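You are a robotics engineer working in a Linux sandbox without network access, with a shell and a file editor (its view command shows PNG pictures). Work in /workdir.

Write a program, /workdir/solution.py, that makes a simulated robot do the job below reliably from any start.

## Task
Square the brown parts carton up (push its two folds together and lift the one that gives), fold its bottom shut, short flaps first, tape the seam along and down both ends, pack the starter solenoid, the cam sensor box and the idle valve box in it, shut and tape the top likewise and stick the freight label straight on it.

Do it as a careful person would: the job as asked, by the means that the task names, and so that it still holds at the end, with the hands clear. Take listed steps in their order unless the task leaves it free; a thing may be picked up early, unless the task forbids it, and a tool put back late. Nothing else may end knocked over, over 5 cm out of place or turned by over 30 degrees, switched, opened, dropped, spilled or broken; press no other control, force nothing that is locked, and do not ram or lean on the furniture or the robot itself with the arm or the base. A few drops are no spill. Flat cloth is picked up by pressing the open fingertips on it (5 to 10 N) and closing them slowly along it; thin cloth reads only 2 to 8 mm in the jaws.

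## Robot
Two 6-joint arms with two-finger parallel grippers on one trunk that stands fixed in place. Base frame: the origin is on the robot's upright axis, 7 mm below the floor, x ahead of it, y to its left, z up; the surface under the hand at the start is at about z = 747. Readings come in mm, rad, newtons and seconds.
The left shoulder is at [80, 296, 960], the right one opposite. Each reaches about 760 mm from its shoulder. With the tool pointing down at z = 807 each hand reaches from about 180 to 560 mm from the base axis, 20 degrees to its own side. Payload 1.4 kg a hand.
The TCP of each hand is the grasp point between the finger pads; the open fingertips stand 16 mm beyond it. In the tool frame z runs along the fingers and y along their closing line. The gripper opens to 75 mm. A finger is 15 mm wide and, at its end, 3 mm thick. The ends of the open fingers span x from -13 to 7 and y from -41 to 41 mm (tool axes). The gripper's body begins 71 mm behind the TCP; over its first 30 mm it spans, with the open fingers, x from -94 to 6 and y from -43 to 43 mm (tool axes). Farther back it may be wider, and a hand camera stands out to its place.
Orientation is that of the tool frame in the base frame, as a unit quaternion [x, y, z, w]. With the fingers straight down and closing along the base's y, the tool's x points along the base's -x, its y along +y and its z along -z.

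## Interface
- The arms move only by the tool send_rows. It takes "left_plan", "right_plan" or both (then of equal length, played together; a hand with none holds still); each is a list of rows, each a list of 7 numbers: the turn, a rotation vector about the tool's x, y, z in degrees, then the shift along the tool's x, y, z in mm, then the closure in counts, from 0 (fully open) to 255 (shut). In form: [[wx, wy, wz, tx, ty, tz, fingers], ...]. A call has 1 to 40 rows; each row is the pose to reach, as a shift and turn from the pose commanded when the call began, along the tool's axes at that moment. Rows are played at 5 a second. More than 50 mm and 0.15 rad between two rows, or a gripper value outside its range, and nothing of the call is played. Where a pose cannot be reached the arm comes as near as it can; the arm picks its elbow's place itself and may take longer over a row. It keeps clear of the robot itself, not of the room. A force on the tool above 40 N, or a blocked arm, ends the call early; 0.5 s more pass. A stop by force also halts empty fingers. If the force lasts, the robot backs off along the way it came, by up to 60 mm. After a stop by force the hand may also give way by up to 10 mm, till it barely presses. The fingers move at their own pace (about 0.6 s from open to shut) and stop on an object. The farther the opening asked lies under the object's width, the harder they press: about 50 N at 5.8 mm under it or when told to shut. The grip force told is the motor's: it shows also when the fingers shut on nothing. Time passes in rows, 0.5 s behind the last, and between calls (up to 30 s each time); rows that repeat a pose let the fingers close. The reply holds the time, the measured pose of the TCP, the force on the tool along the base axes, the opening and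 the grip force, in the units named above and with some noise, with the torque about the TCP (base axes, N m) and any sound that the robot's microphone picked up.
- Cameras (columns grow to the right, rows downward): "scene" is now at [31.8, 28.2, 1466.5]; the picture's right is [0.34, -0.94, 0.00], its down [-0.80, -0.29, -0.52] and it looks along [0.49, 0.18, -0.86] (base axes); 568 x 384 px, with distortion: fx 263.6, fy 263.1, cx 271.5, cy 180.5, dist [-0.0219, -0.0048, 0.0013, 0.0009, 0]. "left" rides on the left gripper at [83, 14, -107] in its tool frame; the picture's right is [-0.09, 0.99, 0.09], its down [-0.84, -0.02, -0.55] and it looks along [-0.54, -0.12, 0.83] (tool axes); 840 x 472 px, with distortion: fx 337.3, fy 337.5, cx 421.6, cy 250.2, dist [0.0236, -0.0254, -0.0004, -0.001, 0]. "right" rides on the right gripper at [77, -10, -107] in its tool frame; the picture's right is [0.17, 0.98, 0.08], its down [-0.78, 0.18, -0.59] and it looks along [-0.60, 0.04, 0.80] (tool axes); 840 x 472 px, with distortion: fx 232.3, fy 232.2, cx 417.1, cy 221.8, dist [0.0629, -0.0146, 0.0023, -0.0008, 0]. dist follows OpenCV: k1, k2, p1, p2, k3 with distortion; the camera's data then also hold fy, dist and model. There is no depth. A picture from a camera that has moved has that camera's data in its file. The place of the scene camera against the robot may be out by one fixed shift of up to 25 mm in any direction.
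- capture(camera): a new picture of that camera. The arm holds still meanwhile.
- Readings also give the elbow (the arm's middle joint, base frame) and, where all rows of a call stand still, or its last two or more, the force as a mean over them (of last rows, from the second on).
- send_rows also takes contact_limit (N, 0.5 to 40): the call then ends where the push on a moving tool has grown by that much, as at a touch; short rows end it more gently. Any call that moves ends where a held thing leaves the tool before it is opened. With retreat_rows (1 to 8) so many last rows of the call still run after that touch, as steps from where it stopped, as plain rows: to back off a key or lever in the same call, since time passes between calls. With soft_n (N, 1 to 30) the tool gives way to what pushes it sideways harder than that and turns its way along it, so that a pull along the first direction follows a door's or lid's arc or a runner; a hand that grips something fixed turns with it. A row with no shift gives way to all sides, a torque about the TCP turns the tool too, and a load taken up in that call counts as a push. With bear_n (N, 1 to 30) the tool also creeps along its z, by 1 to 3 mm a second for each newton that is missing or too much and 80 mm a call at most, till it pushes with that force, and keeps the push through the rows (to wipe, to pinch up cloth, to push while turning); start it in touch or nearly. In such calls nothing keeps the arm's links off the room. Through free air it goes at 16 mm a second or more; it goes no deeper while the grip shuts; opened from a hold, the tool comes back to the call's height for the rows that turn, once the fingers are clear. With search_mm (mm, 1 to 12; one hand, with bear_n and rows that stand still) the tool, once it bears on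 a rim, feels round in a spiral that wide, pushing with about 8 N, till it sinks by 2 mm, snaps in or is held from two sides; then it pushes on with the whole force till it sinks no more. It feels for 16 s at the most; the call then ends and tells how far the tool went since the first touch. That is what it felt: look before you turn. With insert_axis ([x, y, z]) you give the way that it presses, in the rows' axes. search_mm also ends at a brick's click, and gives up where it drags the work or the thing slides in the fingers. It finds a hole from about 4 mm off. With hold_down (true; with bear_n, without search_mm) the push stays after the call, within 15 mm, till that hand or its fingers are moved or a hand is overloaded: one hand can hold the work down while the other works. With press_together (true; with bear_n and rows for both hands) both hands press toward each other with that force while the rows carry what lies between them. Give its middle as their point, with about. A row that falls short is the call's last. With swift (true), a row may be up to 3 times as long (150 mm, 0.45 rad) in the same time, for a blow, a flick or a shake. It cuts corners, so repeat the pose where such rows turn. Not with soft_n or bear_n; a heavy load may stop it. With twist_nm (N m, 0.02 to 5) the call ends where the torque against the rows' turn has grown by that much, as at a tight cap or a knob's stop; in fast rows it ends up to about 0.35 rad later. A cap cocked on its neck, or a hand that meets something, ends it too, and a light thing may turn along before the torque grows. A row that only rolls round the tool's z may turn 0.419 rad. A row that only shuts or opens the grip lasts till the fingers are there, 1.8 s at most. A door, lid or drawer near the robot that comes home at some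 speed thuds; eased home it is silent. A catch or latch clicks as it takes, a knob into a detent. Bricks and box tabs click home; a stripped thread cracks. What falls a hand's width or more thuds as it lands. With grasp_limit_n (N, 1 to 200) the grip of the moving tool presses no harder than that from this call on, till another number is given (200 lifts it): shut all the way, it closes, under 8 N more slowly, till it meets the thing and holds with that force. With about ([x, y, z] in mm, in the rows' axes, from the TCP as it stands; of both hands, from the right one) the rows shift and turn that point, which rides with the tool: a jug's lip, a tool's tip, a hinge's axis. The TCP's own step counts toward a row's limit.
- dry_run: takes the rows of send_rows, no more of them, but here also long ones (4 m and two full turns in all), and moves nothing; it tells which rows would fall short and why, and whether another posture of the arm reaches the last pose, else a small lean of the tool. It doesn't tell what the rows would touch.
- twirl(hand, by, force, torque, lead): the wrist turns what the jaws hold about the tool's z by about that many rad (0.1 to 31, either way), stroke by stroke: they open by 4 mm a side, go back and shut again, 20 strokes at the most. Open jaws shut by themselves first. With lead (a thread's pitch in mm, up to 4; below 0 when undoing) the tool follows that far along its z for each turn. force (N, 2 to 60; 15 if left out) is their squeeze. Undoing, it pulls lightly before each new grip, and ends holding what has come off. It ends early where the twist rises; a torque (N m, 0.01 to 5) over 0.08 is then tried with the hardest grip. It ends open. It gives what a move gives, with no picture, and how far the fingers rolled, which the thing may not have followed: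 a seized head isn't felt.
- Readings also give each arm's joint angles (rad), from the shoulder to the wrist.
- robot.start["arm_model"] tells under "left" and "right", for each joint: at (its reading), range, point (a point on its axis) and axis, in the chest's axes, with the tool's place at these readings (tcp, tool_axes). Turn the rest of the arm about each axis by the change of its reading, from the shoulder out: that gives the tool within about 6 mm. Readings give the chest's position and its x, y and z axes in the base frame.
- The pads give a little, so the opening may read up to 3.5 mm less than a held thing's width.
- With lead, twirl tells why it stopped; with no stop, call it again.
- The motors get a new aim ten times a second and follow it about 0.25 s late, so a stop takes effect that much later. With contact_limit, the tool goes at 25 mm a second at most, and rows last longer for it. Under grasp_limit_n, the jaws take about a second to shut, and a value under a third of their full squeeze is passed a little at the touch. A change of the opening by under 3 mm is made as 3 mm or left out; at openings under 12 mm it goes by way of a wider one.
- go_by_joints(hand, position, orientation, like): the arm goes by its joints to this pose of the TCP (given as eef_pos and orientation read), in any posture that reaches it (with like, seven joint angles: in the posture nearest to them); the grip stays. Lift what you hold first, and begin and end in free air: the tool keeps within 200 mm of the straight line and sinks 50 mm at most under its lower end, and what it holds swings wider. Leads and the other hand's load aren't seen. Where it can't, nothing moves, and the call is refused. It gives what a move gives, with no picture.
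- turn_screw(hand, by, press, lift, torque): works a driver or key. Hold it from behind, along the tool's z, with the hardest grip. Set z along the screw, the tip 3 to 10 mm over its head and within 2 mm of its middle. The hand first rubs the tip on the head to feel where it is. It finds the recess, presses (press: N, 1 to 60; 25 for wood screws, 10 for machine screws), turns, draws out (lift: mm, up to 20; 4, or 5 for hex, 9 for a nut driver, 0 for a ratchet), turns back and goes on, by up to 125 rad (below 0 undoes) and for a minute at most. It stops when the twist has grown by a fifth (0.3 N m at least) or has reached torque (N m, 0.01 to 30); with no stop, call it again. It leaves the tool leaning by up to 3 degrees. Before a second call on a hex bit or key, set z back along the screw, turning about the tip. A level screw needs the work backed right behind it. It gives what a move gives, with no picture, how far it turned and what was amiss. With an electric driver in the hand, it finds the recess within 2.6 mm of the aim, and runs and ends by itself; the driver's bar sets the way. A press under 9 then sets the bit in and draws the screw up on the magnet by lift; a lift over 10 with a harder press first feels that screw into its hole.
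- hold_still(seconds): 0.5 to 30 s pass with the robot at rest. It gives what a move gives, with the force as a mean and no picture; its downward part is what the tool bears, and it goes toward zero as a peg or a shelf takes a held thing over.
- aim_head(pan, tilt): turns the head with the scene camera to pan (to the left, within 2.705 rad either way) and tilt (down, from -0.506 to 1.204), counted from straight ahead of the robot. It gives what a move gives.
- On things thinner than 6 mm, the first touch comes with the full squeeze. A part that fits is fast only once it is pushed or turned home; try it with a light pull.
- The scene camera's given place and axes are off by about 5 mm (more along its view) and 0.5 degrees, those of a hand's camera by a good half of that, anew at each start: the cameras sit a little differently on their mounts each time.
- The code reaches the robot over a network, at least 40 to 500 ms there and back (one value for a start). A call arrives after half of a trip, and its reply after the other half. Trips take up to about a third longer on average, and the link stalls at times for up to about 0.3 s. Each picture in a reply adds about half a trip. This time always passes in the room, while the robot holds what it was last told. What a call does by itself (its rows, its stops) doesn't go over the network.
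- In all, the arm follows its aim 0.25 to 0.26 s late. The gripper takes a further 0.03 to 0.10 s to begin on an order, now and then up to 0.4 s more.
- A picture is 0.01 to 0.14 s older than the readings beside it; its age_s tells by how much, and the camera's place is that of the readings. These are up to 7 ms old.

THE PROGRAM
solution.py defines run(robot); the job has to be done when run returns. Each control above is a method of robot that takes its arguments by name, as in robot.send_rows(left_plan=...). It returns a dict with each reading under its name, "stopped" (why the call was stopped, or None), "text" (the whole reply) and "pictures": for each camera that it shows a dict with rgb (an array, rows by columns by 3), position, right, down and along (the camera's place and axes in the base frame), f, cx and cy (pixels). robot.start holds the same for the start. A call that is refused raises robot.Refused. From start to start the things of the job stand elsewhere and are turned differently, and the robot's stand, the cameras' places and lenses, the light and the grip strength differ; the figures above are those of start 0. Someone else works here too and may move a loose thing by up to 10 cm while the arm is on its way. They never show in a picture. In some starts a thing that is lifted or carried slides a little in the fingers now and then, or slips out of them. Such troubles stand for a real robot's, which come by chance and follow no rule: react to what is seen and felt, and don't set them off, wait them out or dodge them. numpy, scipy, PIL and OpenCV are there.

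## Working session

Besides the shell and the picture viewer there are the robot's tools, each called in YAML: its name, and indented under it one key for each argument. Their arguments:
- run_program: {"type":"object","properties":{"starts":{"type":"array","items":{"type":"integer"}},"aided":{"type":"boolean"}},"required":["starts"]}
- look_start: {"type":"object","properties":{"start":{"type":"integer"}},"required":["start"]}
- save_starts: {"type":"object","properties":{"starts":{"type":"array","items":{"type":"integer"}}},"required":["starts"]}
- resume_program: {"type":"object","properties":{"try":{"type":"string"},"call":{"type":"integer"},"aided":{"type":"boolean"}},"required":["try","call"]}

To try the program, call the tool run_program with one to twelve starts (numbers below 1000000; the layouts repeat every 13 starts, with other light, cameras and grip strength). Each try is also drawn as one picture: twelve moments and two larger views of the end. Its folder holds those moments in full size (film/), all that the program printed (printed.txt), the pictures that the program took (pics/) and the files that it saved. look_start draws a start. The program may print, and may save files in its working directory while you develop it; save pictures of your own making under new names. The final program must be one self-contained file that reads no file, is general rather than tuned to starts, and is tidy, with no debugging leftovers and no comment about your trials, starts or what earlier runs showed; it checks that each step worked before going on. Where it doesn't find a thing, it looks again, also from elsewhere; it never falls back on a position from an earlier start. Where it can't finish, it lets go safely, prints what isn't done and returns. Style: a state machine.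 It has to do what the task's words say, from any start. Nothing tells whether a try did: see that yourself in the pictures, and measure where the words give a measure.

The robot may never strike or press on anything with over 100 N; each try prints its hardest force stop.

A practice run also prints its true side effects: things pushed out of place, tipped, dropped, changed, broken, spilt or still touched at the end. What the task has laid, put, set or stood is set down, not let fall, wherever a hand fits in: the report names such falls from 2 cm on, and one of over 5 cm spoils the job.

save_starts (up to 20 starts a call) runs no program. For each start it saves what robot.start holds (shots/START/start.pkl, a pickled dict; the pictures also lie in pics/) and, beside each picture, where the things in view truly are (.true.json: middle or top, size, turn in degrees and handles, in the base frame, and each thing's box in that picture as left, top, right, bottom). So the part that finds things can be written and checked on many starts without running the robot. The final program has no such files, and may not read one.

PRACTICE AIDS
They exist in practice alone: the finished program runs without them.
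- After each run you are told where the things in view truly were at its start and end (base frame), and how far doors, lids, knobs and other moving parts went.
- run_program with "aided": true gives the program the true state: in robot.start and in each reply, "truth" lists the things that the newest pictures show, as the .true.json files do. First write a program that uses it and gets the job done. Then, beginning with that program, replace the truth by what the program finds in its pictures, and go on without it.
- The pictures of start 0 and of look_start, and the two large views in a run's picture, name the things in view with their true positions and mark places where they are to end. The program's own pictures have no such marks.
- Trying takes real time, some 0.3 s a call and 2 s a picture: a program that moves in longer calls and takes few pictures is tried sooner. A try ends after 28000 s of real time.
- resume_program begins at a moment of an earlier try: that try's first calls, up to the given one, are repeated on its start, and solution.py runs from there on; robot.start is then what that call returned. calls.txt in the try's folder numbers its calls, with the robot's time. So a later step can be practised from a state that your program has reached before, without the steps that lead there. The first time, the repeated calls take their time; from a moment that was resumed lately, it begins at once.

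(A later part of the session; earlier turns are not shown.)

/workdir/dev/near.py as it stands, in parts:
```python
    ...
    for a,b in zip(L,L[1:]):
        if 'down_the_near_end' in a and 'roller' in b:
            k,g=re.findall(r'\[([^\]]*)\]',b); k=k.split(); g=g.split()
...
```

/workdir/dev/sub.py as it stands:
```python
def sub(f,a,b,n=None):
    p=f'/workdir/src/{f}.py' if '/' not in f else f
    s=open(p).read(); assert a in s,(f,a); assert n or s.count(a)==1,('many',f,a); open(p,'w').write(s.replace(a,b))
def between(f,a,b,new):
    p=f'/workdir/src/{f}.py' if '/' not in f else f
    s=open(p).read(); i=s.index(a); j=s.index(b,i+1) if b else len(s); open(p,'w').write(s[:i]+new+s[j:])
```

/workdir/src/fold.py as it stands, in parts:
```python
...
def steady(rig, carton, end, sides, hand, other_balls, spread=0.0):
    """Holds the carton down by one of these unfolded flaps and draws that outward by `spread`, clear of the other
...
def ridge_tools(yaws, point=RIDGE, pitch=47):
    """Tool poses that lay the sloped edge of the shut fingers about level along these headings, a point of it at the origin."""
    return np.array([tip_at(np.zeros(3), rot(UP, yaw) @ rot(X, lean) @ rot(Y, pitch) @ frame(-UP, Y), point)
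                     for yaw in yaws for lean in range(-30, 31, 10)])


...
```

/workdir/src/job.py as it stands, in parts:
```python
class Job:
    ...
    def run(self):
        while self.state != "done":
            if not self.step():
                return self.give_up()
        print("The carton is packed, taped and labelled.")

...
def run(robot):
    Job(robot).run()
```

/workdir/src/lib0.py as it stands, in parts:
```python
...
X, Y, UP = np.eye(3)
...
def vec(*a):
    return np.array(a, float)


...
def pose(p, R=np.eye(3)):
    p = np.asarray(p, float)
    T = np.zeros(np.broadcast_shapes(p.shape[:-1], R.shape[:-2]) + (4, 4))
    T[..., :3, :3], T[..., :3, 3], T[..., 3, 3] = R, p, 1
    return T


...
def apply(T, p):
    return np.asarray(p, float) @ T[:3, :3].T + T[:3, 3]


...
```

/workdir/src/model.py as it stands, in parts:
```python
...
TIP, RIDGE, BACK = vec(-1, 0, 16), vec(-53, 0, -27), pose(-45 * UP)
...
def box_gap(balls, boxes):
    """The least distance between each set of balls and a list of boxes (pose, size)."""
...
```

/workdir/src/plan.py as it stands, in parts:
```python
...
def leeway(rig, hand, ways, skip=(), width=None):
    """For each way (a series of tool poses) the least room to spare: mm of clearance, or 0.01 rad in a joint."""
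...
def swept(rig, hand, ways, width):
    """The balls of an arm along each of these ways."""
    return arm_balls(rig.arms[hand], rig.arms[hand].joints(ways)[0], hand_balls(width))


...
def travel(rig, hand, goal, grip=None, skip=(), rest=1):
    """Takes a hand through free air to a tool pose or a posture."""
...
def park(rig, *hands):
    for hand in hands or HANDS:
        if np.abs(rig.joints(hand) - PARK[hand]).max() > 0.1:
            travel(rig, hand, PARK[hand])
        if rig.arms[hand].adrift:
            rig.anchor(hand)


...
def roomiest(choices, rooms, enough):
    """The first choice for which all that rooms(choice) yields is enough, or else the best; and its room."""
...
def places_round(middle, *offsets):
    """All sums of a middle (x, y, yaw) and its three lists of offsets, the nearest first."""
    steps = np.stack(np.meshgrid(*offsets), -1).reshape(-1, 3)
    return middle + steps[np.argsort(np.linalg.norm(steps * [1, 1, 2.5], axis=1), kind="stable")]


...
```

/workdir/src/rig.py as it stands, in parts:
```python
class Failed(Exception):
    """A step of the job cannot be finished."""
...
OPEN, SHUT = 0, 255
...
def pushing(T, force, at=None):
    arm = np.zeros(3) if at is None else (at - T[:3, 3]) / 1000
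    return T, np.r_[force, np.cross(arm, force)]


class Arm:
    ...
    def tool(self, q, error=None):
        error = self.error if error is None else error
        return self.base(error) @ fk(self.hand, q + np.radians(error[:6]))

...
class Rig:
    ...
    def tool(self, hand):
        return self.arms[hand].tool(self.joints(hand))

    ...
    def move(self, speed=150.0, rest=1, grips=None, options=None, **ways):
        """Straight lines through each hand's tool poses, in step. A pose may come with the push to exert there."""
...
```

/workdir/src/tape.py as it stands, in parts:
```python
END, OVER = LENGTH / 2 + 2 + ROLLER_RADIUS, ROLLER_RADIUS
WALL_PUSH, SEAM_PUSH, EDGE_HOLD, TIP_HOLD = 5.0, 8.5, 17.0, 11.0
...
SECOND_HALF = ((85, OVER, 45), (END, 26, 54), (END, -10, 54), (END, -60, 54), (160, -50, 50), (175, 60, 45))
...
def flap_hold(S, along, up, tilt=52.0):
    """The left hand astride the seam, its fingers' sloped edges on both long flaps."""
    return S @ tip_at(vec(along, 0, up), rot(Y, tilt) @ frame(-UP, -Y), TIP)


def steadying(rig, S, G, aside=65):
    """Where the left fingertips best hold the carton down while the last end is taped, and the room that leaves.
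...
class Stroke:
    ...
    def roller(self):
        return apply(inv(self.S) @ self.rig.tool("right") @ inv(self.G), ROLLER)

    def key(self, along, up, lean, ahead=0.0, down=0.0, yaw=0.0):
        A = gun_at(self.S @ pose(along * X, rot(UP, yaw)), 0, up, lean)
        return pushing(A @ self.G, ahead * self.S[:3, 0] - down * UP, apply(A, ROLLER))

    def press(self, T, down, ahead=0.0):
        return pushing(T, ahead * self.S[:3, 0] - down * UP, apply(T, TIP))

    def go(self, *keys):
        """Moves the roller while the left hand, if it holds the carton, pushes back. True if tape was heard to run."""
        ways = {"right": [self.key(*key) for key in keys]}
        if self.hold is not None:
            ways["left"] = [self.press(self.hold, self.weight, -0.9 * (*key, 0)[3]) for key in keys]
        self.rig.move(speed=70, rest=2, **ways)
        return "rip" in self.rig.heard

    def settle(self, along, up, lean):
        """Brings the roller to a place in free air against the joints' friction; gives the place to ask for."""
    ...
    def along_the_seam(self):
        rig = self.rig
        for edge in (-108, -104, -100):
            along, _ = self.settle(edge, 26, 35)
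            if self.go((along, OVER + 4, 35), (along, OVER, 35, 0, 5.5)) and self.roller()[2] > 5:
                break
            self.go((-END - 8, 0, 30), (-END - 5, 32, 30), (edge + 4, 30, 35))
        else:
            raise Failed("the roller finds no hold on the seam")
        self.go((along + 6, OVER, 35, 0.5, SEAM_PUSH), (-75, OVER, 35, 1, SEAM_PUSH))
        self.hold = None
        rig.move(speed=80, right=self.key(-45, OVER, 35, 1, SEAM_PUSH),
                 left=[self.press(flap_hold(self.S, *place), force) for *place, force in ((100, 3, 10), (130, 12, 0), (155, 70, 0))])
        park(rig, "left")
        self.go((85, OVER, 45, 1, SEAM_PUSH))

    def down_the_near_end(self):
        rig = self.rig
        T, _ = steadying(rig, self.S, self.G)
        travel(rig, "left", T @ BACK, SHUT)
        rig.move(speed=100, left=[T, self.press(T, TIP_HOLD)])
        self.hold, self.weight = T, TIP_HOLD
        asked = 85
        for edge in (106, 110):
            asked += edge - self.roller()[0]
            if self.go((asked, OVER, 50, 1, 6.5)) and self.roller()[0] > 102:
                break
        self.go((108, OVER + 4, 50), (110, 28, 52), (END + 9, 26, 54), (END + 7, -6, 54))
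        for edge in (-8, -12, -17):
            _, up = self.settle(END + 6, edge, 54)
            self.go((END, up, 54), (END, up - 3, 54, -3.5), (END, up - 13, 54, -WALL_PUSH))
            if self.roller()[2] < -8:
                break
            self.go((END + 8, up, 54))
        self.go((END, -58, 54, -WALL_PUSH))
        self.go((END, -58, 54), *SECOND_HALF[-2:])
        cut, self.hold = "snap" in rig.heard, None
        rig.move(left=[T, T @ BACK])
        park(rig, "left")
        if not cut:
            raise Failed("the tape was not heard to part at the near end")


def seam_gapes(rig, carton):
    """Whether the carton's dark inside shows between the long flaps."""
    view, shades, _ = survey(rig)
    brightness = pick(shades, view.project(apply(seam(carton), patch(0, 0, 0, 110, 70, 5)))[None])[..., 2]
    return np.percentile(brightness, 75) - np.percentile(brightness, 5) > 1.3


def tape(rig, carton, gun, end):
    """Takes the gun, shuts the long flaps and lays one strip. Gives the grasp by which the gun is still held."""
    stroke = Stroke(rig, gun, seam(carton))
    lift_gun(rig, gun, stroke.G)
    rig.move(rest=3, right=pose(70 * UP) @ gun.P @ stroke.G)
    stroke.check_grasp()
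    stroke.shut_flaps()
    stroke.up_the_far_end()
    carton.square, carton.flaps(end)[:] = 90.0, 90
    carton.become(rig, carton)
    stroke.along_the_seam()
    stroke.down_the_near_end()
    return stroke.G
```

```bash
cd /workdir && ls runs/127_start151/ | tr '\n' ' '; grep -n "down_the_near_end" runs/127_start151/moves.txt | tail -14 | cut -c1-260; grep -n "def travel" -A32 src/plan.py; grep -n "def back_off" -A22 src/plan.py
```

```text
calls.txt ck_000.pkl ck_045.pkl ck_046.pkl ck_056.pkl ck_064.pkl ck_072.pkl ck_078.pkl ck_088.pkl ck_089.pkl ck_102.pkl ck_113.pkl ck_123.pkl ck_143.pkl ck_153.pkl ck_172.pkl ck_183.pkl ck_193.pkl ck_199.pkl ck_209.pkl ck_215.pkl ck_262.pkl ck_263.pkl ck_272.pkl ck_282.pkl ck_283.pkl ck_296.pkl ck_309.pkl ck_322.pkl ck_332.pkl ck_342.pkl ck_348.pkl ck_358.pkl ck_364.pkl ck_379.pkl ck_389.pkl ck_395.pkl ck_405.pkl ck_411.pkl ck_453.pkl ck_454.pkl ck_467.pkl ck_475.pkl ck_476.pkl ends.png film film.png log.txt moves.txt pics printed.txt solution.py standoff.txt v_046.pkl v_048.pkl v_056.pkl v_059.pkl v_064.pkl v_067.pkl v_072.pkl v_075.pkl v_088.pkl v_089.pkl v_092.pkl v_102.pkl v_104.pkl v_113.pkl v_115.pkl v_123.pkl v_125.pkl v_130.pkl v_143.pkl v_145.pkl v_153.pkl v_155.pkl v_160.pkl v_172.pkl v_174.pkl v_183.pkl v_185.pkl v_193.pkl v_195.pkl v_199.pkl v_201.pkl v_209.pkl v_211.pkl v_215.pkl v_217.pkl v_221.pkl v_223.pkl v_228.pkl v_262.pkl v_263.pkl v_264.pkl v_267.pkl v_272.pkl v_275.pkl v_282.pkl v_283.pkl v_285.pkl v_290.pkl v_296.pkl v_298.pkl v_303.pkl v_309.pkl v_311.pkl v_316.pkl v_322.pkl v_324.pkl v_332.pkl v_334.pkl v_342.pkl v_344.pkl v_348.pkl v_350.pkl v_358.pkl v_360.pkl v_364.pkl v_366.pkl v_379.pkl v_381.pkl v_389.pkl v_391.pkl v_395.pkl v_397.pkl v_405.pkl v_407.pkl v_411.pkl v_413.pkl v_417.pkl v_419.pkl v_424.pkl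 v_453.pkl v_454.pkl v_456.pkl v_461.pkl v_462.pkl v_467.pkl v_468.pkl v_475.pkl v_476.pkl v_478.pkl v_486.pkl v_488.pkl v_491.pkl 269:  252 down_the_near_end<tape r[262 22 1030] d[2 0 10] r[1 -1 -1] F[-3 2 -3] o21.8 l[496 -21 935] d[-5 8 6] r[1 1 1] F[2 1 15] o0.0 rip
271:  253 down_the_near_end<tape r[262 23 1002] d[3 0 10] r[2 -1 -1] F[-4 1 -3] o21.8 l[496 -21 935] d[-5 8 6] r[1 1 1] F[2 1 13] o0.0 rip
273:  254 down_the_near_end<tape r[240 35 1131] d[0 1 3] r[1 0 0] F[1 0 -5] o21.8 l[497 -22 936] d[-3 6 8] r[0 1 1] F[-1 2 14] o0.0 snap
275:  255 down_the_near_end<tape l[495 -3 962] d[1 -4 -1] r[0 0 0] F[1 0 1] o0.0
476:  437 travel<down_the_near_end l[465 -11 865] d[0 0 -3] r[0 0 0] F[-1 0 -1] o0.0
477:  438 down_the_near_end<tape l[451 -26 787] d[-3 22 -59] r[9 0 2] F[-1 -1 0] o0.0
478:  439 down_the_near_end<tape r[305 -3 989] d[-2 2 -3] r[1 1 1] F[1 0 1] o21.8 l[456 -29 787] d[1 20 -59] r[10 -1 1] F[-1 1 0] o0.0 rip
480:  440 down_the_near_end<tape r[275 27 970] d[1 0 4] r[1 0 0] F[0 0 -3] o21.8 l[451 -26 781] d[-4 22 -65] r[10 0 2] F[1 0 -1] o0.0
482:  441 settle<down_the_near_end r[277 26 963] d[1 1 3] r[1 0 0] F[0 0 -3] o21.8 l[451 -26 781] d[-4 22 -65] r[10 0 2] F[1 0 0] o0.0
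484:  442 settle<down_the_near_end r[277 25 964] d[1 0 1] r[1 0 0] F[0 0 -4] o21.8 l[451 -26 781] d[-4 22 -65] r[10 0 2] F[1 0 0] o0.0
486:  443 down_the_near_end<tape r[286 14 954] d[7 -8 4] r[-2 -2 -3] F[-2 1 -3] o21.8 l[437 -17 778] d[-17 32 -69] r[13 4 2] F[2 0 0] o0.0 rip
488:  444 down_the_near_end<tape r[285 13 913] d[6 -9 -1] r[-2 -1 -2] F[-2 3 -4] o21.8 l[437 -17 778] d[-18 32 -69] r[13 4 2] F[1 -1 1] o0.0
490:  445 down_the_near_end<tape r[263 39 1053] d[1 1 4] r[1 0 0] F[1 0 -5] o21.8 l[442 -20 780] d[-13 29 -67] r[12 3 2] F[-2 2 1] o0.0 snap
492:  446 down_the_near_end<tape l[462 -10 865] d[-3 1 -3] r[0 0 0] F[5 0 0] o0.0
102:def travel(rig, hand, goal, grip=None, skip=(), rest=1):
103-    """Takes a hand through free air to a tool pose or a posture."""
104-    arm = rig.arms[hand]
105-    if goal.ndim == 2:
106-        goal, margin = arm.joints(goal)
107-        if margin < -0.03:
108-            raise Failed(f"a pose is out of the {hand} hand's reach")
109-    grip = arm.grip if grip is None else grip
110-    width = 75 * (1 - grip / 255)
111-    leaving, arriving = (standoff(rig, hand, q, skip, width) for q in (rig.joints(hand), goal))
112-    way = leaving[1:] + route(rig, hand, leaving[-1], arriving[-1], skip, width) + arriving[-2::-1]
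113-    rig.swing(rest=rest, grips={hand: grip}, **{hand: way})
114-
115-
116-def descend(rig, hand, T):
117-    """Lowers an open hand on to a thing."""
118-    rig.move(speed=55, rest=2, **{hand: [pose(45 * UP) @ T, T]})
119-    if (rig.tool(hand) - T)[2, 3] > 14:
120-        rig.arms[hand].shun(T)
121-        rig.move(**{hand: pose(60 * UP) @ T})
122-        raise Failed(f"something is in the {hand} hand's way")
123-
124-
125-def park(rig, *hands):
126-    for hand in hands or HANDS:
127-        if np.abs(rig.joints(hand) - PARK[hand]).max() > 0.1:
128-            travel(rig, hand, PARK[hand])
129-        if rig.arms[hand].adrift:
130-            rig.anchor(hand)
131-
132-
133-def footing(rig, boxes, skip=("carton",)):
134-    """How far these boxes, as one body, stay beside or above everything on the bench."""
170:def back_off(rig, hand):
171-    """Draws a hand out of wherever it is, by the first way that the arm can go."""
172-    T, homeward = rig.tool(hand), unit((fk(hand, PARK[hand]) - rig.tool(hand))[:3, 3])
173-    for first in (-45 * T[:3, 2], 30 * UP, 30 * homeward):
174-        for then in (50 * UP, 25 * UP + 25 * homeward, 0 * UP):
175-            way = np.array([T, pose(first) @ T, pose(first + then) @ T])
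176-            gaps = box_gap(swept(rig, hand, way, rig.opening(hand)), rig.room["robot"])
177-            if rig.margin(hand, way).min() > -0.02 and first[2] > -5 and gaps.min() > min(gaps[0] - 2, 15):
178-                with suppress(Failed):
179-                    rig.move(speed=80, **{hand: list(way)})
180-                return
```

```bash
cd /workdir && ls runs/124_start143/ | tr '\n' ' '; grep -n -A1 "down_the_near_end" runs/124_start143/moves.txt | tail -28 | cut -c1-260; cat dev/holds.py; python3 dev/holds.py 127 | head -30
```

```text
calls.txt ck_000.pkl ck_045.pkl ck_046.pkl ck_056.pkl ck_064.pkl ck_077.pkl ck_088.pkl ck_098.pkl ck_118.pkl ck_128.pkl ck_147.pkl ck_158.pkl ck_168.pkl ck_174.pkl ck_184.pkl ck_190.pkl ck_233.pkl ck_234.pkl ck_243.pkl ck_253.pkl ck_254.pkl ck_267.pkl ck_280.pkl ck_293.pkl ck_303.pkl ck_313.pkl ck_323.pkl ck_333.pkl ck_339.pkl ck_349.pkl ck_355.pkl ck_370.pkl ck_380.pkl ck_386.pkl ck_396.pkl ck_406.pkl ck_412.pkl ck_453.pkl ck_454.pkl ck_467.pkl ck_475.pkl ck_476.pkl ck_486.pkl film film.png log.txt moves.txt pics printed.txt solution.py standoff.txt v_046.pkl v_048.pkl v_056.pkl v_059.pkl v_064.pkl v_067.pkl v_077.pkl v_079.pkl v_088.pkl v_090.pkl v_098.pkl v_100.pkl v_105.pkl v_118.pkl v_120.pkl v_128.pkl v_130.pkl v_135.pkl v_147.pkl v_149.pkl v_158.pkl v_160.pkl v_168.pkl v_170.pkl v_174.pkl v_176.pkl v_184.pkl v_186.pkl v_190.pkl v_192.pkl v_196.pkl v_198.pkl v_203.pkl v_233.pkl v_234.pkl v_235.pkl v_238.pkl v_243.pkl v_246.pkl v_253.pkl v_254.pkl v_256.pkl v_261.pkl v_267.pkl v_269.pkl v_274.pkl v_280.pkl v_282.pkl v_287.pkl v_293.pkl v_295.pkl v_303.pkl v_305.pkl v_313.pkl v_315.pkl v_323.pkl v_325.pkl v_333.pkl v_335.pkl v_339.pkl v_341.pkl v_349.pkl v_351.pkl v_355.pkl v_357.pkl v_370.pkl v_372.pkl v_380.pkl v_382.pkl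 v_386.pkl v_388.pkl v_396.pkl v_398.pkl v_406.pkl v_408.pkl v_412.pkl v_414.pkl v_418.pkl v_420.pkl v_425.pkl v_453.pkl v_454.pkl v_456.pkl v_461.pkl v_462.pkl v_467.pkl v_468.pkl v_475.pkl v_476.pkl v_478.pkl v_486.pkl 231-    roller [136 -6 54] [138 -1 -5]
232:  222 settle<down_the_near_end r[274 33 1061] d[-2 1 3] r[1 0 0] F[0 2 -3] o21.8 l[490 -22 948] d[1 0 3] r[0 0 0] F[-2 0 10] o0.0
233-    roller [133 -11 54] [136 -1 -9]
234:  223 down_the_near_end<tape r[281 30 1051] d[2 -1 6] r[0 -1 -1] F[-3 2 -3] o21.8 l[477 -19 948] d[-12 2 2] r[0 3 0] F[1 -1 11] o0.0 rip
235-    roller [130 -24 54 -5] [126 0 -17]
236:  224 down_the_near_end<tape r[280 30 1017] d[2 -1 6] r[1 -1 -1] F[-3 3 -4] o21.8 l[477 -19 948] d[-12 2 2] r[0 3 0] F[0 0 14] o0.0 rip
237-    roller [130 -58 54 -5] [126 -1 -52]
238:  225 down_the_near_end<tape r[260 45 1147] d[1 1 1] r[0 0 0] F[-1 0 -4] o21.8 l[479 -20 948] d[-10 1 2] r[0 3 0] F[-2 1 11] o0.0 snap
239-    roller [175 60 45] [175 -2 60]
240:  226 down_the_near_end<tape l[486 12 972] d[0 -1 -3] r[0 0 0] F[0 0 0] o0.0
241-  227 travel<park l[323 437 1006] d[1 -1 0] r[0 0 0] F[1 0 1] o0.0
--
473:  438 travel<down_the_near_end l[498 42 901] d[-1 0 1] r[0 0 0] F[2 0 0] o0.0
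474:  439 down_the_near_end<tape l[498 15 870] d[-1 5 2] r[1 0 1] F[0 1 13] o0.0
475:  440 down_the_near_end<tape r[289 41 1008] d[-1 0 -3] r[1 2 0] F[1 0 2] o21.8 l[498 15 870] d[-1 5 2] r[1 1 1] F[-2 2 11] o0.0 rip
476-    roller [100 12 50 1 6] [105 1 6]
477:  441 down_the_near_end<tape r[250 64 987] d[0 1 3] r[1 0 0] F[0 0 -3] o21.8 l[498 15 870] d[-1 5 2] r[1 1 1] F[-1 1 12] o0.0
478-    roller [136 -6 54] [139 -2 -4]
479:  442 settle<down_the_near_end r[254 62 982] d[0 1 4] r[0 0 0] F[0 0 -4] o21.8 l[498 15 870] d[-1 5 2] r[1 1 1] F[-1 1 11] o0.0
480-    roller [132 -12 54] [133 -2 -9]
481:  443 down_the_near_end<tape r[263 54 968] d[6 -5 3] r[-1 -1 -2] F[-2 0 -4] o21.8 l[496 16 869] d[-4 5 1] r[1 1 1] F[4 0 12] o0.0 rip
482-    roller [130 -25 54 -5] [118 6 -19]
483:  444 down_the_near_end<tape r[262 54 935] d[6 -5 3] r[-1 -1 -2] F[-2 1 -3] o21.8 l[496 16 869] d[-4 5 1] r[1 1 1] F[2 0 12] o0.0
484-    roller [130 -58 54 -5] [118 6 -52]
485:  445 down_the_near_end<tape r[236 70 1069] d[0 0 1] r[0 0 0] F[0 0 -4] o21.8 l[498 15 870] d[-1 5 2] r[1 0 1] F[0 2 12] o0.0 snap
486-    roller [175 60 45] [176 -1 61]
487:  446 down_the_near_end<tape l[498 42 897] d[-1 0 -3] r[0 0 0] F[0 -1 -1] o0.0
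488-  447 travel<park l[323 436 1005] d[1 -2 -1] r[0 0 0] F[0 -1 1] o0.0
import glob,re,sys
for r in sys.argv[1:]:
  for D in sorted(glob.glob(f'/workdir/runs/{r}_start*')):
    L=open(D+'/moves.txt').read().splitlines(); out=[]
    for i,l in enumerate(L):
        if 'travel<down_the_near_end' in l:
            seg=[x for x in L[i+1:i+22] if 'down_the_near_end' in x and ' l[' in x]
            ds=[re.search(r' l\[[^]]*\] d\[([^]]*)\]',x)[1] for x in seg[:-1]]
            seen=next((x for x in L[i:] if ' seen ' in x),'')
            if ds: out.append(f"{l.split()[0]}: {ds[0]} > {ds[-1]} moved {re.search(r'd .([^]]*)',seen)[1]}")
    print(D[-3:],' | '.join(out))
146 216: 2 1 2 > 0 0 3 moved 3 -2 1 | 406: -1 4 1 > 0 4 1 moved 0 0 0
147 214: 0 4 0 > -1 3 0 moved 2 -2 1 | 441: 0 4 -1 > 0 5 -1 moved 0 0 -1
148 
149 246: -3 6 2 > -2 5 3 moved 1 -3 1 | 448: 6 13 -1 > 6 13 0 moved 0 -1 0
150 218: 5 0 5 > -8 2 4 moved 4 -1 1 | 463: 2 7 3 > 2 7 3 moved 0 -1 0
151 242: -3 8 7 > -5 8 6 moved 3 -5 1 | 437: -3 22 -59 > -13 29 -67 moved 16 -37 -5
152 228: -1 1 5 > -4 -2 5 moved 2 -3 2 | 452: 0 5 4 > 0 5 4 moved 0 0 0
153 215: -3 5 3 > -2 5 3 moved 1 -3 1 | 415: 0 7 1 > -1 7 1 moved 1 0 -1
154 233: 1 1 3 > -6 1 3 moved 2 -3 2 | 468: 0 4 1 > 1 4 1 moved 0 0 0
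155 227: 0 2 3 > -21 1 2 moved 0 0 0 | 286: 0 0 3 > -6 0 3 moved 2 -4 2 | 506: 2 3 1 > 1 3 0 moved 0 0 0
156 216: 2 1 2 > -13 3 2 moved 2 -2 2 | 446: 0 3 -2 > 0 3 -1 moved 0 0 0
157 215: 1 8 3 > 0 7 3 moved 4 -7 4 | 429: 1 5 2 > 1 5 1 moved 0 0 0
```

```bash
cd /workdir && cat > /tmp/e.py <<'EOF'
exec(open('/workdir/dev/sub.py').read())
between('tape','    def down_the_near_end(self):','def seam_gapes','''    def steady(self):
        """Sets the left fingertips on the carton, and again nearer to the seam if they slide off its edge."""
        rig, outward = self.rig, pose(-25 * self.S[:3, 1])
        for aside in (58, 48):
            T, _ = steadying(rig, self.S, self.G, aside)
            travel(rig, "left", T @ BACK, SHUT)
            rig.move(speed=100, left=[T, self.press(T, TIP_HOLD)])
            if (rig.tool("left") - T)[2, 3] > -12:
                self.hold, self.weight = T, TIP_HOLD
                return
            rig.move(speed=80, left=[outward @ rig.tool("left"), outward @ T @ BACK])
        raise Failed("the left fingers find no hold on the carton")

    def roll_down(self, up):
        """Rolls down the near end, following the wall if it stands farther off. True if tape was heard to run."""
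        wall = END
        while END - 35 < self.roller()[0] < wall - 5:
            wall = self.roller()[0]
            self.go((wall, up, 54, -WALL_PUSH))
        return self.go((wall, -58, 54, -WALL_PUSH))

    def down_the_near_end(self):
        rig, asked = self.rig, 85
        for edge in (106, 110):
            asked += edge - self.roller()[0]
            if self.go((asked, OVER, 50, 1, 6.5)) and self.roller()[0] > 102:
                break
        self.go((108, OVER + 4, 50), (110, 28, 52), (END + 9, 26, 54), (END + 7, -6, 54))
        for edge in (-8, -12, -17, -17):
            _, up = self.settle(END + 6, edge, 54)
            self.go((END, up, 54), (END, up - 3, 54, -3.5), (END, up - 13, 54, -WALL_PUSH))
            laid = self.roller()[2] < -8 and self.roll_down(up - 13)
            if laid:
                break
            self.go((END + 8, up, 54))
        self.go((END, -58, 54), *SECOND_HALF[-2:])
        cut = "snap" in rig.heard
        rig.move(left=[self.hold, self.hold @ BACK])
        park(rig, "left")
        if not (laid and cut):
            raise Failed("the tape was not heard to run down the near end and part")


''')
sub('tape','''    stroke.along_the_seam()
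''','''    stroke.along_the_seam()
    stroke.steady()
''')
EOF
python3 /tmp/e.py; grep -n "def seam_gapes" -B6 -A2 src/tape.py; awk 'length>130{print FILENAME":"FNR": "$0}' src/*.py; sed -i "s/'down_the_near_end' in a/'down_the_near_end' in a/" dev/near.py; sed -i "s/travel<down_the_near_end/travel<steady/" dev/holds.py
```

```text
358-        rig.move(left=[self.hold, self.hold @ BACK])
359-        park(rig, "left")
360-        if not (laid and cut):
361-            raise Failed("the tape was not heard to run down the near end and part")
362-
363-
364:def seam_gapes(rig, carton):
365-    """Whether the carton's dark inside shows between the long flaps."""
366-    view, shades, _ = survey(rig)
src/fold.py:364:     rig.move(speed=70, rest=2, **{hand: [pushing(T, -press * UP, apply(H, edge)) for T, edge, press in zip(way, edges[1:], (1, 4, 6.5, 8, 9))]})
src/pack.py:96:     along, tilt, lean, deeper = np.reshape(np.meshgrid(vec(-24, 0, 24) / part.weight, range(-50, 51, 10), range(-16, 17, 8), (0, 0.6)),
src/tape.py:136:     place, best = roomiest(places_round(vec(520, -480, 0), range(-120, 161, 40), range(-80, 121, 40), range(-180, 180, 20)), rooms, 12)
src/tape.py:317:                  left=[self.press(flap_hold(self.S, *place), force) for *place, force in ((100, 3, 10), (130, 12, 0), (155, 70, 0))])
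src/top.py:36:     holds = np.concatenate([H @ pose([-across, 0, -12]) @ ridge_tools([way + yaw for way in (90, -90) for yaw in range(-24, 25, 12)])
src/top.py:40:     held = np.minimum(leeway(rig, holder, holds, ("carton", "arm"), 0), 3 * box_gap(swept(rig, holder, holds, 0), flaps).min(1) + 6)
```

```bash
cd /workdir && sed -n 358,367p src/fold.py; sed -n 93,100p src/pack.py; sed -n 30,44p src/top.py; cat dev/wrap.py | head -90
```

```text
    edges = np.vstack([edges[0] + 30 * UP, edges, edges[1] + 45 * UP])
    tools = np.concatenate([pose(along * Y) @ ridge_tools([yaw], vec(-5, 0, 16) - vec(16, 0, 17) / cosd(yaw), 34)
                            for along in range(-60, 61, 20) for yaw in range(-48, 49, 12)])
    hand, (above, *way, away) = handiest(rig, H @ pose(edges)[None] @ tools[:, None], 0.0, 22, "a long flap is out of reach",
                                         -0.05 * np.abs(tools[:, 1, 3]) - 12 * np.abs(tools[:, 1, 2]))
    reach_for_carton(rig, hand, above, SHUT)
    rig.move(speed=70, rest=2, **{hand: [pushing(T, -press * UP, apply(H, edge)) for T, edge, press in zip(way, edges[1:], (1, 4, 6.5, 8, 9))]})
    shut = (rig.tool(hand) - way[-1])[2, 3] < 22
    rig.move(speed=90, **{hand: [way[-1], way[2], away]})
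    if not shut:

def restaging_grasps(rig, part):
    """The best grasps of a part where it lies, how it then sits in the hand, and the room that each leaves."""
    along, tilt, lean, deeper = np.reshape(np.meshgrid(vec(-24, 0, 24) / part.weight, range(-50, 51, 10), range(-16, 17, 8), (0, 0.6)),
                                           (4, -1))
    G, held = part.grasp(along, tilt, lean, deeper), part.grasp(along, tilt, 0, deeper)
    sure = 24 - np.abs(lean) - 0.06 * part.weight * np.abs(tilt - 20) - 0.2 * np.abs(along) + 8 * deeper
    taken = np.minimum(pick_room(rig, part, part.P, G)[0] + 0.2 * sure - 3, sure)
    unpinch(rig, hand, 40)


def latch_plan(rig, carton, side, holder):
    """How one hand lays its fingers' ridge on both short top flaps while the other folds a long flap over them."""
    H, folder = hinge(carton.K, side, TOP), OTHER[holder]
    holds = np.concatenate([H @ pose([-across, 0, -12]) @ ridge_tools([way + yaw for way in (90, -90) for yaw in range(-24, 25, 12)])
                            for across in (92, 104, 116)])
    holds = np.stack([pose(lift * UP) @ holds for lift in (90, 45, 0)], 1)
    flaps = carton_boxes(carton.K, (None,) * 4, [None if s in SHORT_SIDES else 35 * (s == side) for s in range(4)])
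    held = np.minimum(leeway(rig, holder, holds, ("carton", "arm"), 0), 3 * box_gap(swept(rig, holder, holds, 0), flaps).min(1) + 6)
    ways, own = crease_ways(Carton(carton.K, 90, carton.bottom, (100, 0, 100, 0)), TOP, side, (0, 18, 35, 50, 64))
    folded = np.minimum(leeway(rig, folder, ways, ("carton", "arm"), 14), 3 * own)
    a, b = np.argsort(-held)[:15], np.argsort(-folded)[:40]
    holding, folding = swept(rig, holder, holds[a], 0).reshape(len(a), 1, -1, 4), swept(rig, folder, ways[b, 3], 3)
import pickle, base64, io, sys, time, traceback, zlib
np.set_printoptions(precision=1,suppress=True,linewidth=170)
def log(*a,f='log.txt'):
    with open(f,'a') as o: print(*a,file=o)
    if f=='log.txt': log(*a,f='moves.txt')
def I(a): return '['+' '.join(str(int(round(x))) for x in a)+']'
class Spy:
    def __init__(s,robot,n=0):
        s.r=robot; s.n=n; s.start=robot.start; s.Refused=robot.Refused; s.truth={}; s.fresh=set(); s.eat(robot.start)
    def eat(s,r):
        s.fresh=set()
        for t in r.get('truth') or []:
            k=t['name'].replace('brown parts carton ','').replace('brown parts ',''); s.truth[k]=t; s.fresh.add(k)
    def __getattr__(s,name):
        def f(**k):
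            r=getattr(s.r,name)(**k); s.n+=1; s.eat(r)

            ex=[l for l in r['text'].split('\n') if not l.startswith(('left_','right_','chest','head pan','clock','taken','stops so far','stopped in','heard: rip','heard: snap')) and 'joints allow' not in l]
            if ex: log('NOTE',s.n,ex)
            return r
        return f
def angles(sp):
    ab=lambda k:''.join(w[0] for w in k.split()[:2])
    c=sp.truth.get('carton') if 'carton' in sp.fresh else None
    w=[(180-sp.truth[k]['now'] if k[0]=='b' else sp.truth[k]['now']) for k in sorted(sp.fresh) if k.endswith('wall')]
    return (f"W={w[-1]:.0f} " if w else '')+' '.join(f"{ab(k)}={sp.truth[k]['now']:.0f}" for k in sorted(sp.fresh,key=lambda k:k.split()[::-1]) if k.endswith('flap') and abs(sp.truth[k]['now'])>1.5)+(f" |{I(c['centre'])} y{c['yaw']:.0f} t{c['tilt']}" if c else '')
Job.taped=None; Job.labelled=False; Gun.rest=(0,0); Gun.crown=vec(30,2,26); Job.bottom_brightness=-np.inf; Thing.lost=False; Arm.adrift=False; Arm.shunned=()
class Pk(pickle.Pickler):
    def persistent_id(s,o):
        if isinstance(o,Spy): return 'SPY'
        if isinstance(o,type) and issubclass(o,Exception): return 'Failed'
        if isinstance(o,type) and globals().get(o.__name__) is o: return o.__name__
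        if isinstance(o,np.ndarray) and o.size>100000: return 'NONE'
class Uk(pickle.Unpickler):
    def persistent_load(s,k): return globals().get(k)
def dumps(o):
    b=io.BytesIO(); Pk(b).dump(o); return zlib.compress(b.getvalue())
def loads(b): return Uk(io.BytesIO(zlib.decompress(b))).load()
def checkpoint(job,tag='ck'): open(f'{tag}_{SPY.n:03d}.pkl','wb').write(dumps(dict(job=job,n=SPY.n,truth=SPY.truth)))
def around(owner,name):
    def deco(w):
        f=globals()[name] if owner is None else getattr(owner,name)
        g=lambda *a,**k:w(f,*a,**k)
        if owner is None: globals()[name]=g
        else: setattr(owner,name,g)
    return deco
def caller(n=2):
    return '<'.join([f.name for f in traceback.extract_stack()[::-1] if f.name not in ('<lambda>','_','caller','play','move','swing','grip','go','look','survey','work')][:n])
def P3(P): return I([*P[:2,3],heading(P[:3,0])])
@around(Rig,'play')
def _(f,rig,paths,*a,**k):
    try: return f(rig,paths,*a,**k)
    finally: log(' ',SPY.n,caller(),*[f"{h[0]}{I(rig.tool(h)[:3,3])} d{I((rig.tool(h)-rig.aim(h))[:3,3])} r{I(np.degrees(rotvec(rig.tool(h)[:3,:3]@rig.aim(h)[:3,:3].T)))} F{I(rig.reading[h+'_ft_force'])} o{rig.opening(h):.1f}" for h in paths],*rig.heard,f='moves.txt')
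@around(Rig,'look')
def _(f,rig,camera='scene'):
    v=f(rig,camera); rig.last_view=(camera,v.T); checkpoint(JOB,'v'); return v
SHARES=[]
@around(None,'fit_outline')
def _(f,*a,**k):
    r=f(*a,**k); SHARES.append(r[1]); return r
@around(Job,'look')
def _(f,job,*others):
    c=job.carton; K=c.K; del SHARES[:]; r='X'
    try: r=f(job,*others); return r
    finally:
        log(SPY.n,' seen',r,P3(c.K),'d',I([*(c.K-K)[:2,3],wrap(heading(c.K[:3,0])-heading(K[:3,0]))]),round(c.square),I(c.bottom if c.K[2,2]>-.5 else c.top),I(100*np.array(SHARES[-1-len(others):])),'|',angles(SPY)); checkpoint(job)
@around(Job,'step')
def _(f,job):
    log('==',SPY.n,job.state,job.tries,round(job.rig.reading['clock']),'s cpu',round(time.process_time())); checkpoint(job); return f(job)
def tinfo(t):
    x=SPY.truth.get({'gun':'red tape gun','feeder':'freight label'}.get(t.name,t.name)); return f"T{I([*x['centre'],x['yaw'],x['tilt']])}" if x else ''
@around(Thing,'locate')
def _(f,t,*a):
    r=f(t,*a); log(SPY.n,' locate',t.name,r and P3(t.P),round(t.scale,2),round(float(t.plainness),2),tinfo(t)); return r
@around(Gun,'locate')
def _(f,t,*a):
    r=f(t,*a)
    if t.rest[1]: log(SPY.n,' fallen',r,t.rest,P3(t.P),tinfo(t))
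    return r
@around(Thing,'confirm')
def _(f,t,*a):
    P=t.P; del SHARES[:]
    try: return f(t,*a)
    finally: log(SPY.n,' confirm',t.name,P3(P),P3(t.P),round(t.scale,2),round(max(SHARES,default=0),2),tinfo(t))
@around(None,'grasp_seen')
def _(f,rig,t,G):
    r=f(rig,t,G); log(SPY.n,' grasp',r[:3,3]-G[:3,3],np.degrees(rotvec(r[:3,:3]@G[:3,:3].T)),SHARES[-1:] and round(SHARES[-1],2)); return r
@around(None,'roomiest')
def _(f,*a):
    r=f(*a)
```

```bash
cd /workdir && cat > /tmp/e.py <<'EOF'
exec(open('/workdir/dev/sub.py').read())
sub('fold','''    rig.move(speed=70, rest=2, **{hand: [pushing(T, -press * UP, apply(H, edge)) for T, edge, press in zip(way, edges[1:], (1, 4, 6.5, 8, 9))]})
''','''    pushes = [pushing(T, -press * UP, apply(H, edge)) for T, edge, press in zip(way, edges[1:], (1, 4, 6.5, 8, 9))]
    rig.move(speed=70, rest=2, **{hand: pushes})
''')
sub('pack','''    along, tilt, lean, deeper = np.reshape(np.meshgrid(vec(-24, 0, 24) / part.weight, range(-50, 51, 10), range(-16, 17, 8), (0, 0.6)),
                                           (4, -1))
''','''    choices = np.meshgrid(vec(-24, 0, 24) / part.weight, range(-50, 51, 10), range(-16, 17, 8), (0, 0.6))
    along, tilt, lean, deeper = np.reshape(choices, (4, -1))
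''')
sub('tape','''    place, best = roomiest(places_round(vec(520, -480, 0), range(-120, 161, 40), range(-80, 121, 40), range(-180, 180, 20)), rooms, 12)
''','''    places = places_round(vec(520, -480, 0), range(-120, 161, 40), range(-80, 121, 40), range(-180, 180, 20))
    place, best = roomiest(places, rooms, 12)
''')
sub('tape','''        rig.move(speed=80, right=self.key(-45, OVER, 35, 1, SEAM_PUSH),
                 left=[self.press(flap_hold(self.S, *place), force) for *place, force in ((100, 3, 10), (130, 12, 0), (155, 70, 0))])
''','''        leaving = [self.press(flap_hold(self.S, *place), force) for *place, force in ((100, 3, 10), (130, 12, 0), (155, 70, 0))]
        rig.move(speed=80, right=self.key(-45, OVER, 35, 1, SEAM_PUSH), left=leaving)
''')
sub('top','''    holds = np.concatenate([H @ pose([-across, 0, -12]) @ ridge_tools([way + yaw for way in (90, -90) for yaw in range(-24, 25, 12)])
                            for across in (92, 104, 116)])
''','''    tools = ridge_tools([way + yaw for way in (90, -90) for yaw in range(-24, 25, 12)])
    holds = np.concatenate([H @ pose([-across, 0, -12]) @ tools for across in (92, 104, 116)])
''')
sub('top','''    held = np.minimum(leeway(rig, holder, holds, ("carton", "arm"), 0), 3 * box_gap(swept(rig, holder, holds, 0), flaps).min(1) + 6)
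''','''    past_flaps = 3 * box_gap(swept(rig, holder, holds, 0), flaps).min(1) + 6
    held = np.minimum(leeway(rig, holder, holds, ("carton", "arm"), 0), past_flaps)
''')
EOF
python3 /tmp/e.py; awk 'length>130{print FILENAME":"FNR": "$0}' src/*.py; cat dev/ends.py | head -40; ./mk runs/127_start151/ck_411.pkl UNTIL=stick_label
```

```text
def end_picture(job,E):
    rig=job.rig; best=None
    for hand in HANDS:
        mount=rig.arms[hand].mount
        for s in (-0.45,-0.2):
          for dist in (200,260):
            sight,aims=mount[:3,:3]@unit((0,s,1)),attitudes(unit(-E[:3,0]-0.7*UP),37,12,20)
            tools=tip_at(E[:3,3],aims@frame(sight,Y).T,mount[:3,3]+dist*sight)
            sc=np.where(leeway(rig,hand,tools[:,None],(),75)>15,-aims[:,:,2]@E[:3,0],-1)
            if best is None or sc.max()>best[0]: best=(sc.max(),hand,tools[sc.argmax()])
    if best[0]<0.35: return None
    travel(rig,best[1],best[2],OPEN,rest=3); v=rig.look(best[1]); park(rig)
    y,z=np.meshgrid(np.arange(-45,45,1.),np.arange(66,-66,-1.))
    return v.sample(apply(E,np.dstack([0*y,y,z])))[...,::-1]
def inspect_ends(job):
    rig,c=job.rig,job.carton; ims=[]; near=-np.sign(c.K[0,0])
    for s in (near,-near):
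        for k in range(4):
            im=end_picture(job,pose(apply(c.K,s*LENGTH/2*X),rot(UP,heading(s*c.K[:3,0]))))
            if im is not None: ims.append(im); break
            drag(rig,c,c.shifted(0.5*(400-c.K[0,3]),0.5*(-90-c.K[1,3]),-35)); job.look()
    cv2.imwrite('ends.png',np.hstack(ims))
def main(job):
    if 'CK' in globals(): job.look()
    job.run()
    if job.state=='done':
        log('INSPECT',SPY.n)
        with suppress(Failed): inspect_ends(job)
```

resume_program:
  try: "127_start151"
  call: 411
  aided: true

```text
start 151: the program ran to its end; ended at 1196 s after 43 calls; force stops 1, the hardest at 40 N; side effects: none; picture: runs/128_start151/film.png
truly, at the start (base frame, mm): brown parts carton middle [378.0, -123.0, 734.0], turned -96.0 degrees; starter solenoid middle [320.0, 281.0, 756.0], turned 68.0 degrees; brown parts carton inside top [334.0, -118.0, 816.0], turned -96.0 degrees; cam sensor box middle [309.0, 148.0, 752.0], turned 46.0 degrees; idle valve box middle [412.0, 137.0, 757.0], turned 110.0 degrees; freight label middle [549.0, 137.0, 808.0], turned -69.0 degrees; brown parts carton left bottom flap middle [295.0, -79.0, 741.0], turned to 0.0 degrees (shut 90.0, open 0.0); brown parts carton front bottom flap middle [287.0, -113.0, 734.0], turned to 0.0 degrees (shut 90.0, open 0.0); brown parts carton left wall middle [382.0, -88.0, 741.0], turned to 2.0 degrees (shut 90.0, open 0.0); brown parts carton back bottom flap middle [271.0, -272.0, 744.0], turned to 0.0 degrees (shut 90.0, open 0.0); brown parts carton back wall middle [362.0, -282.0, 744.0], turned to 178.0 degrees (shut 90.0, open 0.0); brown parts carton left top flap middle [469.0, -97.0, 741.0], turned to 0.0 degrees (shut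 90.0, open 0.0); brown parts carton front top flap middle [469.0, -132.0, 734.0], turned to 0.0 degrees (shut 90.0, open 0.0); brown parts carton back top flap middle [453.0, -291.0, 744.0], turned to 0.0 degrees (shut 90.0, open 0.0)
truly, at the end (base frame, mm): brown parts carton middle [494.0, -102.0, 785.0], turned -46.0 degrees; starter solenoid middle [444.0, -223.0, 762.0], turned -44.0 degrees; brown parts carton inside top [435.0, -159.0, 740.0], turned -46.0 degrees; cam sensor box middle [495.0, -181.0, 759.0], turned -47.0 degrees; idle valve box middle [384.0, -115.0, 764.0], turned 136.0 degrees; freight label middle [549.0, 137.0, 808.0], turned -69.0 degrees; red tape gun middle [431.0, -570.0, 761.0], turned 35.0 degrees; label feeder middle [574.0, 146.0, 770.0], turned -69.0 degrees
truly, parts that move: brown parts carton left bottom flap turns from 90 (shut) to 0 (open) degrees: 0 at the start, -5.6 to 154.8 on the way, 89.7 at the end; brown parts carton front bottom flap turns from 90 (shut) to 0 (open) degrees: 0 at the start, 0 to 90.4 on the way, 90 at the end; brown parts carton left wall turns from 90 (shut) to 0 (open) degrees: 2 at the start, 2 to 135 on the way, 87.6 at the end; brown parts carton back bottom flap turns from 90 (shut) to 0 (open) degrees: 0 at the start, -2.4 to 90.3 on the way, 90 at the end; brown parts carton back wall turns from 90 (shut) to 0 (open) degrees: 178 at the start, 45 to 178 on the way, 92.4 at the end; brown parts carton left top flap turns from 90 (shut) to 0 (open) degrees: 0 at the start, -0.8 to 115.1 on the way, 90 at the end; brown parts carton front top flap turns from 90 (shut) to 0 (open) degrees: 0 at the start, -1.3 to 90.3 on the way, 90.3 at the end; brown parts carton back top flap turns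 from 90 (shut) to 0 (open) degrees: 0 at the start, -0.9 to 90.3 on the way, 90.3 at the end
```

```bash
cd /workdir && D=$(ls -d runs/128_*); grep -A1 -E "steady|near_end|roll_down" $D/moves.txt | cut -c1-200; ./mk runs/124_start143/ck_412.pkl UNTIL=stick_label
```

```text
  438 travel<steady l[459 -16 867] d[0 0 -1] r[0 0 0] F[2 0 -1] o0.0
  439 steady<tape l[454 -46 852] d[5 7 6] r[0 1 1] F[-1 3 13] o0.0
  440 down_the_near_end<tape r[305 -5 989] d[-1 2 -3] r[1 1 1] F[0 -1 2] o21.8 l[454 -47 852] d[5 7 6] r[0 1 1] F[0 5 13] o0.0 rip
    roller [99 12 50 1 6] [105 -1 8]
  441 down_the_near_end<tape r[274 26 968] d[1 0 3] r[1 0 0] F[-1 -1 -3] o21.8 l[454 -46 852] d[5 7 6] r[0 1 1] F[1 3 14] o0.0
    roller [136 -6 54] [138 -2 -5]
  442 settle<down_the_near_end r[276 25 963] d[0 1 3] r[1 0 0] F[0 0 -3] o21.8 l[454 -46 852] d[5 7 6] r[0 1 1] F[1 3 14] o0.0
    roller [133 -11 54] [136 -2 -9]
  443 down_the_near_end<tape r[279 21 951] d[1 0 4] r[0 0 0] F[-2 2 -3] o21.8 l[452 -46 852] d[4 8 5] r[0 1 1] F[2 0 13] o0.0 rip
    roller [130 -24 54 -5] [129 -1 -20]
  444 roll_down<down_the_near_end r[279 20 918] d[1 -1 5] r[1 -1 0] F[-4 4 -2] o21.8 l[453 -46 852] d[4 8 5] r[0 1 1] F[2 1 13] o0.0 rip
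    roller [130 -58 54 -5] [128 -2 -53]
  445 down_the_near_end<tape r[263 38 1050] d[1 1 2] r[0 0 0] F[1 0 -5] o21.8 l[454 -46 853] d[5 7 6] r[0 1 1] F[-1 3 12] o0.0 snap
    roller [175 60 45] [175 -2 62]
  446 down_the_near_end<tape l[459 -15 870] d[-1 1 1] r[0 0 0] F[1 0 0] o0.0
  447 travel<park l[347 442 1007] d[0 -1 0] r[0 0 0] F[-1 0 0] o0.0
```

resume_program:
  try: "124_start143"
  call: 412
  aided: true

```text
start 143: the program ran to its end; ended at 1187 s after 47 calls; force stops 0; side effects: none; picture: runs/129_start143/film.png
truly, at the start (base frame, mm): starter solenoid middle [343.0, 258.0, 771.0], turned -37.0 degrees; brown parts carton inside top [429.0, 1.0, 830.0], turned -106.0 degrees; cam sensor box middle [445.0, 380.0, 765.0], turned 40.0 degrees; idle valve box middle [448.0, 285.0, 770.0], turned -88.0 degrees; freight label middle [559.0, 237.0, 822.0], turned -125.0 degrees; brown parts carton front bottom flap middle [384.0, 13.0, 748.0], turned to 0.0 degrees (shut 90.0, open 0.0); brown parts carton back bottom flap middle [340.0, -140.0, 758.0], turned to 0.0 degrees (shut 90.0, open 0.0); brown parts carton left bottom flap middle [397.0, 46.0, 755.0], turned to 0.0 degrees (shut 90.0, open 0.0); brown parts carton left wall middle [481.0, 22.0, 755.0], turned to 2.0 degrees (shut 90.0, open 0.0); brown parts carton back wall middle [427.0, -165.0, 758.0], turned to 178.0 degrees (shut 90.0, open 0.0); brown parts carton front top flap middle [559.0, -37.0, 748.0], turned to 0.0 degrees (shut 90.0, open 0.0); brown parts carton left top flap middle [565.0, -2.0, 755.0], turned to 0.0 degrees (shut 90.0, open 0.0); brown parts carton back top flap middle [515.0, -191.0, 758.0], turned to 0.0 degrees (shut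 90.0, open 0.0); label feeder middle [580.0, 222.0, 784.0], turned -125.0 degrees
truly, at the end (base frame, mm): starter solenoid middle [515.0, -131.0, 777.0], turned -26.0 degrees; brown parts carton inside top [490.0, -76.0, 754.0], turned -30.0 degrees; cam sensor box middle [559.0, -63.0, 772.0], turned -32.0 degrees; idle valve box middle [417.0, -54.0, 777.0], turned 158.0 degrees; freight label middle [559.0, 237.0, 822.0], turned -125.0 degrees; red tape gun middle [444.0, -578.0, 776.0], turned 31.0 degrees; label feeder middle [580.0, 222.0, 784.0], turned -125.0 degrees
truly, parts that move: brown parts carton front bottom flap turns from 90 (shut) to 0 (open) degrees: 0 at the start, 0 to 90.3 on the way, 90 at the end; brown parts carton back bottom flap turns from 90 (shut) to 0 (open) degrees: 0 at the start, -2.3 to 90.3 on the way, 90 at the end; brown parts carton left bottom flap turns from 90 (shut) to 0 (open) degrees: 0 at the start, -5.6 to 155.1 on the way, 89.7 at the end; brown parts carton left wall turns from 90 (shut) to 0 (open) degrees: 2 at the start, 2 to 135 on the way, 89.2 at the end; brown parts carton back wall turns from 90 (shut) to 0 (open) degrees: 178 at the start, 45 to 178 on the way, 90.8 at the end; brown parts carton front top flap turns from 90 (shut) to 0 (open) degrees: 0 at the start, -0.3 to 90.3 on the way, 90.3 at the end; brown parts carton left top flap turns from 90 (shut) to 0 (open) degrees: 0 at the start, -4.2 to 115 on the way, 90 at the end; brown parts carton back top flap turns from 90 (shut) to 0 (open) degrees: 0 at the start, -1.2 to 90.3 on the way, 90.2 at the end
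```

```bash
cd /workdir && D=$(ls -d runs/129_*); grep -A1 -E "steady|near_end|roll_down" $D/moves.txt | cut -c1-200
```

```text
  442 travel<steady l[483 34 913] d[-1 0 3] r[0 0 0] F[-4 1 -1] o0.0
  443 steady<tape l[478 14 871] d[0 3 -1] r[1 0 0] F[0 0 12] o0.0
  444 down_the_near_end<tape r[296 37 1009] d[-1 0 -3] r[0 2 0] F[0 0 1] o21.8 l[478 14 871] d[0 3 0] r[1 0 0] F[-1 1 12] o0.0 rip
    roller [99 12 50 1 6] [105 1 6]
  445 down_the_near_end<tape r[257 61 987] d[0 1 2] r[0 0 0] F[0 0 -3] o21.8 l[478 13 871] d[0 3 0] r[1 0 0] F[1 1 12] o0.0
    roller [136 -6 54] [138 -2 -5]
  446 settle<down_the_near_end r[260 60 983] d[0 1 4] r[1 0 0] F[0 0 -3] o21.8 l[478 13 871] d[0 3 0] r[1 0 0] F[1 1 12] o0.0
    roller [133 -11 54] [135 -3 -8]
  447 down_the_near_end<tape r[266 55 970] d[4 -1 4] r[0 -1 -1] F[-3 2 -3] o21.8 l[476 13 871] d[-2 3 -1] r[1 1 0] F[2 0 11] o0.0 rip
    roller [130 -24 54 -5] [124 0 -19]
  448 roll_down<down_the_near_end r[268 55 970] d[1 1 3] r[0 0 0] F[-4 3 -4] o21.8 l[476 13 871] d[-2 3 -1] r[1 1 0] F[2 -2 11] o0.0
    roller [124 -24 54 -5] [123 -2 -21]
  449 roll_down<down_the_near_end r[268 55 938] d[1 1 5] r[1 0 0] F[-3 2 -4] o21.8 l[476 13 871] d[-2 3 -1] r[1 1 0] F[3 -1 12] o0.0 rip
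    roller [124 -58 54 -5] [124 -3 -53]
  450 down_the_near_end<tape r[242 69 1069] d[0 2 0] r[0 0 0] F[0 -1 -5] o21.8 l[478 13 871] d[-1 2 -1] r[1 0 0] F[0 0 12] o0.0 snap
    roller [175 60 45] [176 -3 60]
  451 down_the_near_end<tape l[483 33 908] d[-2 -1 -2] r[0 0 0] F[-1 0 1] o0.0
  452 travel<park l[323 436 1005] d[1 -2 -1] r[0 0 0] F[0 0 0] o0.0
```

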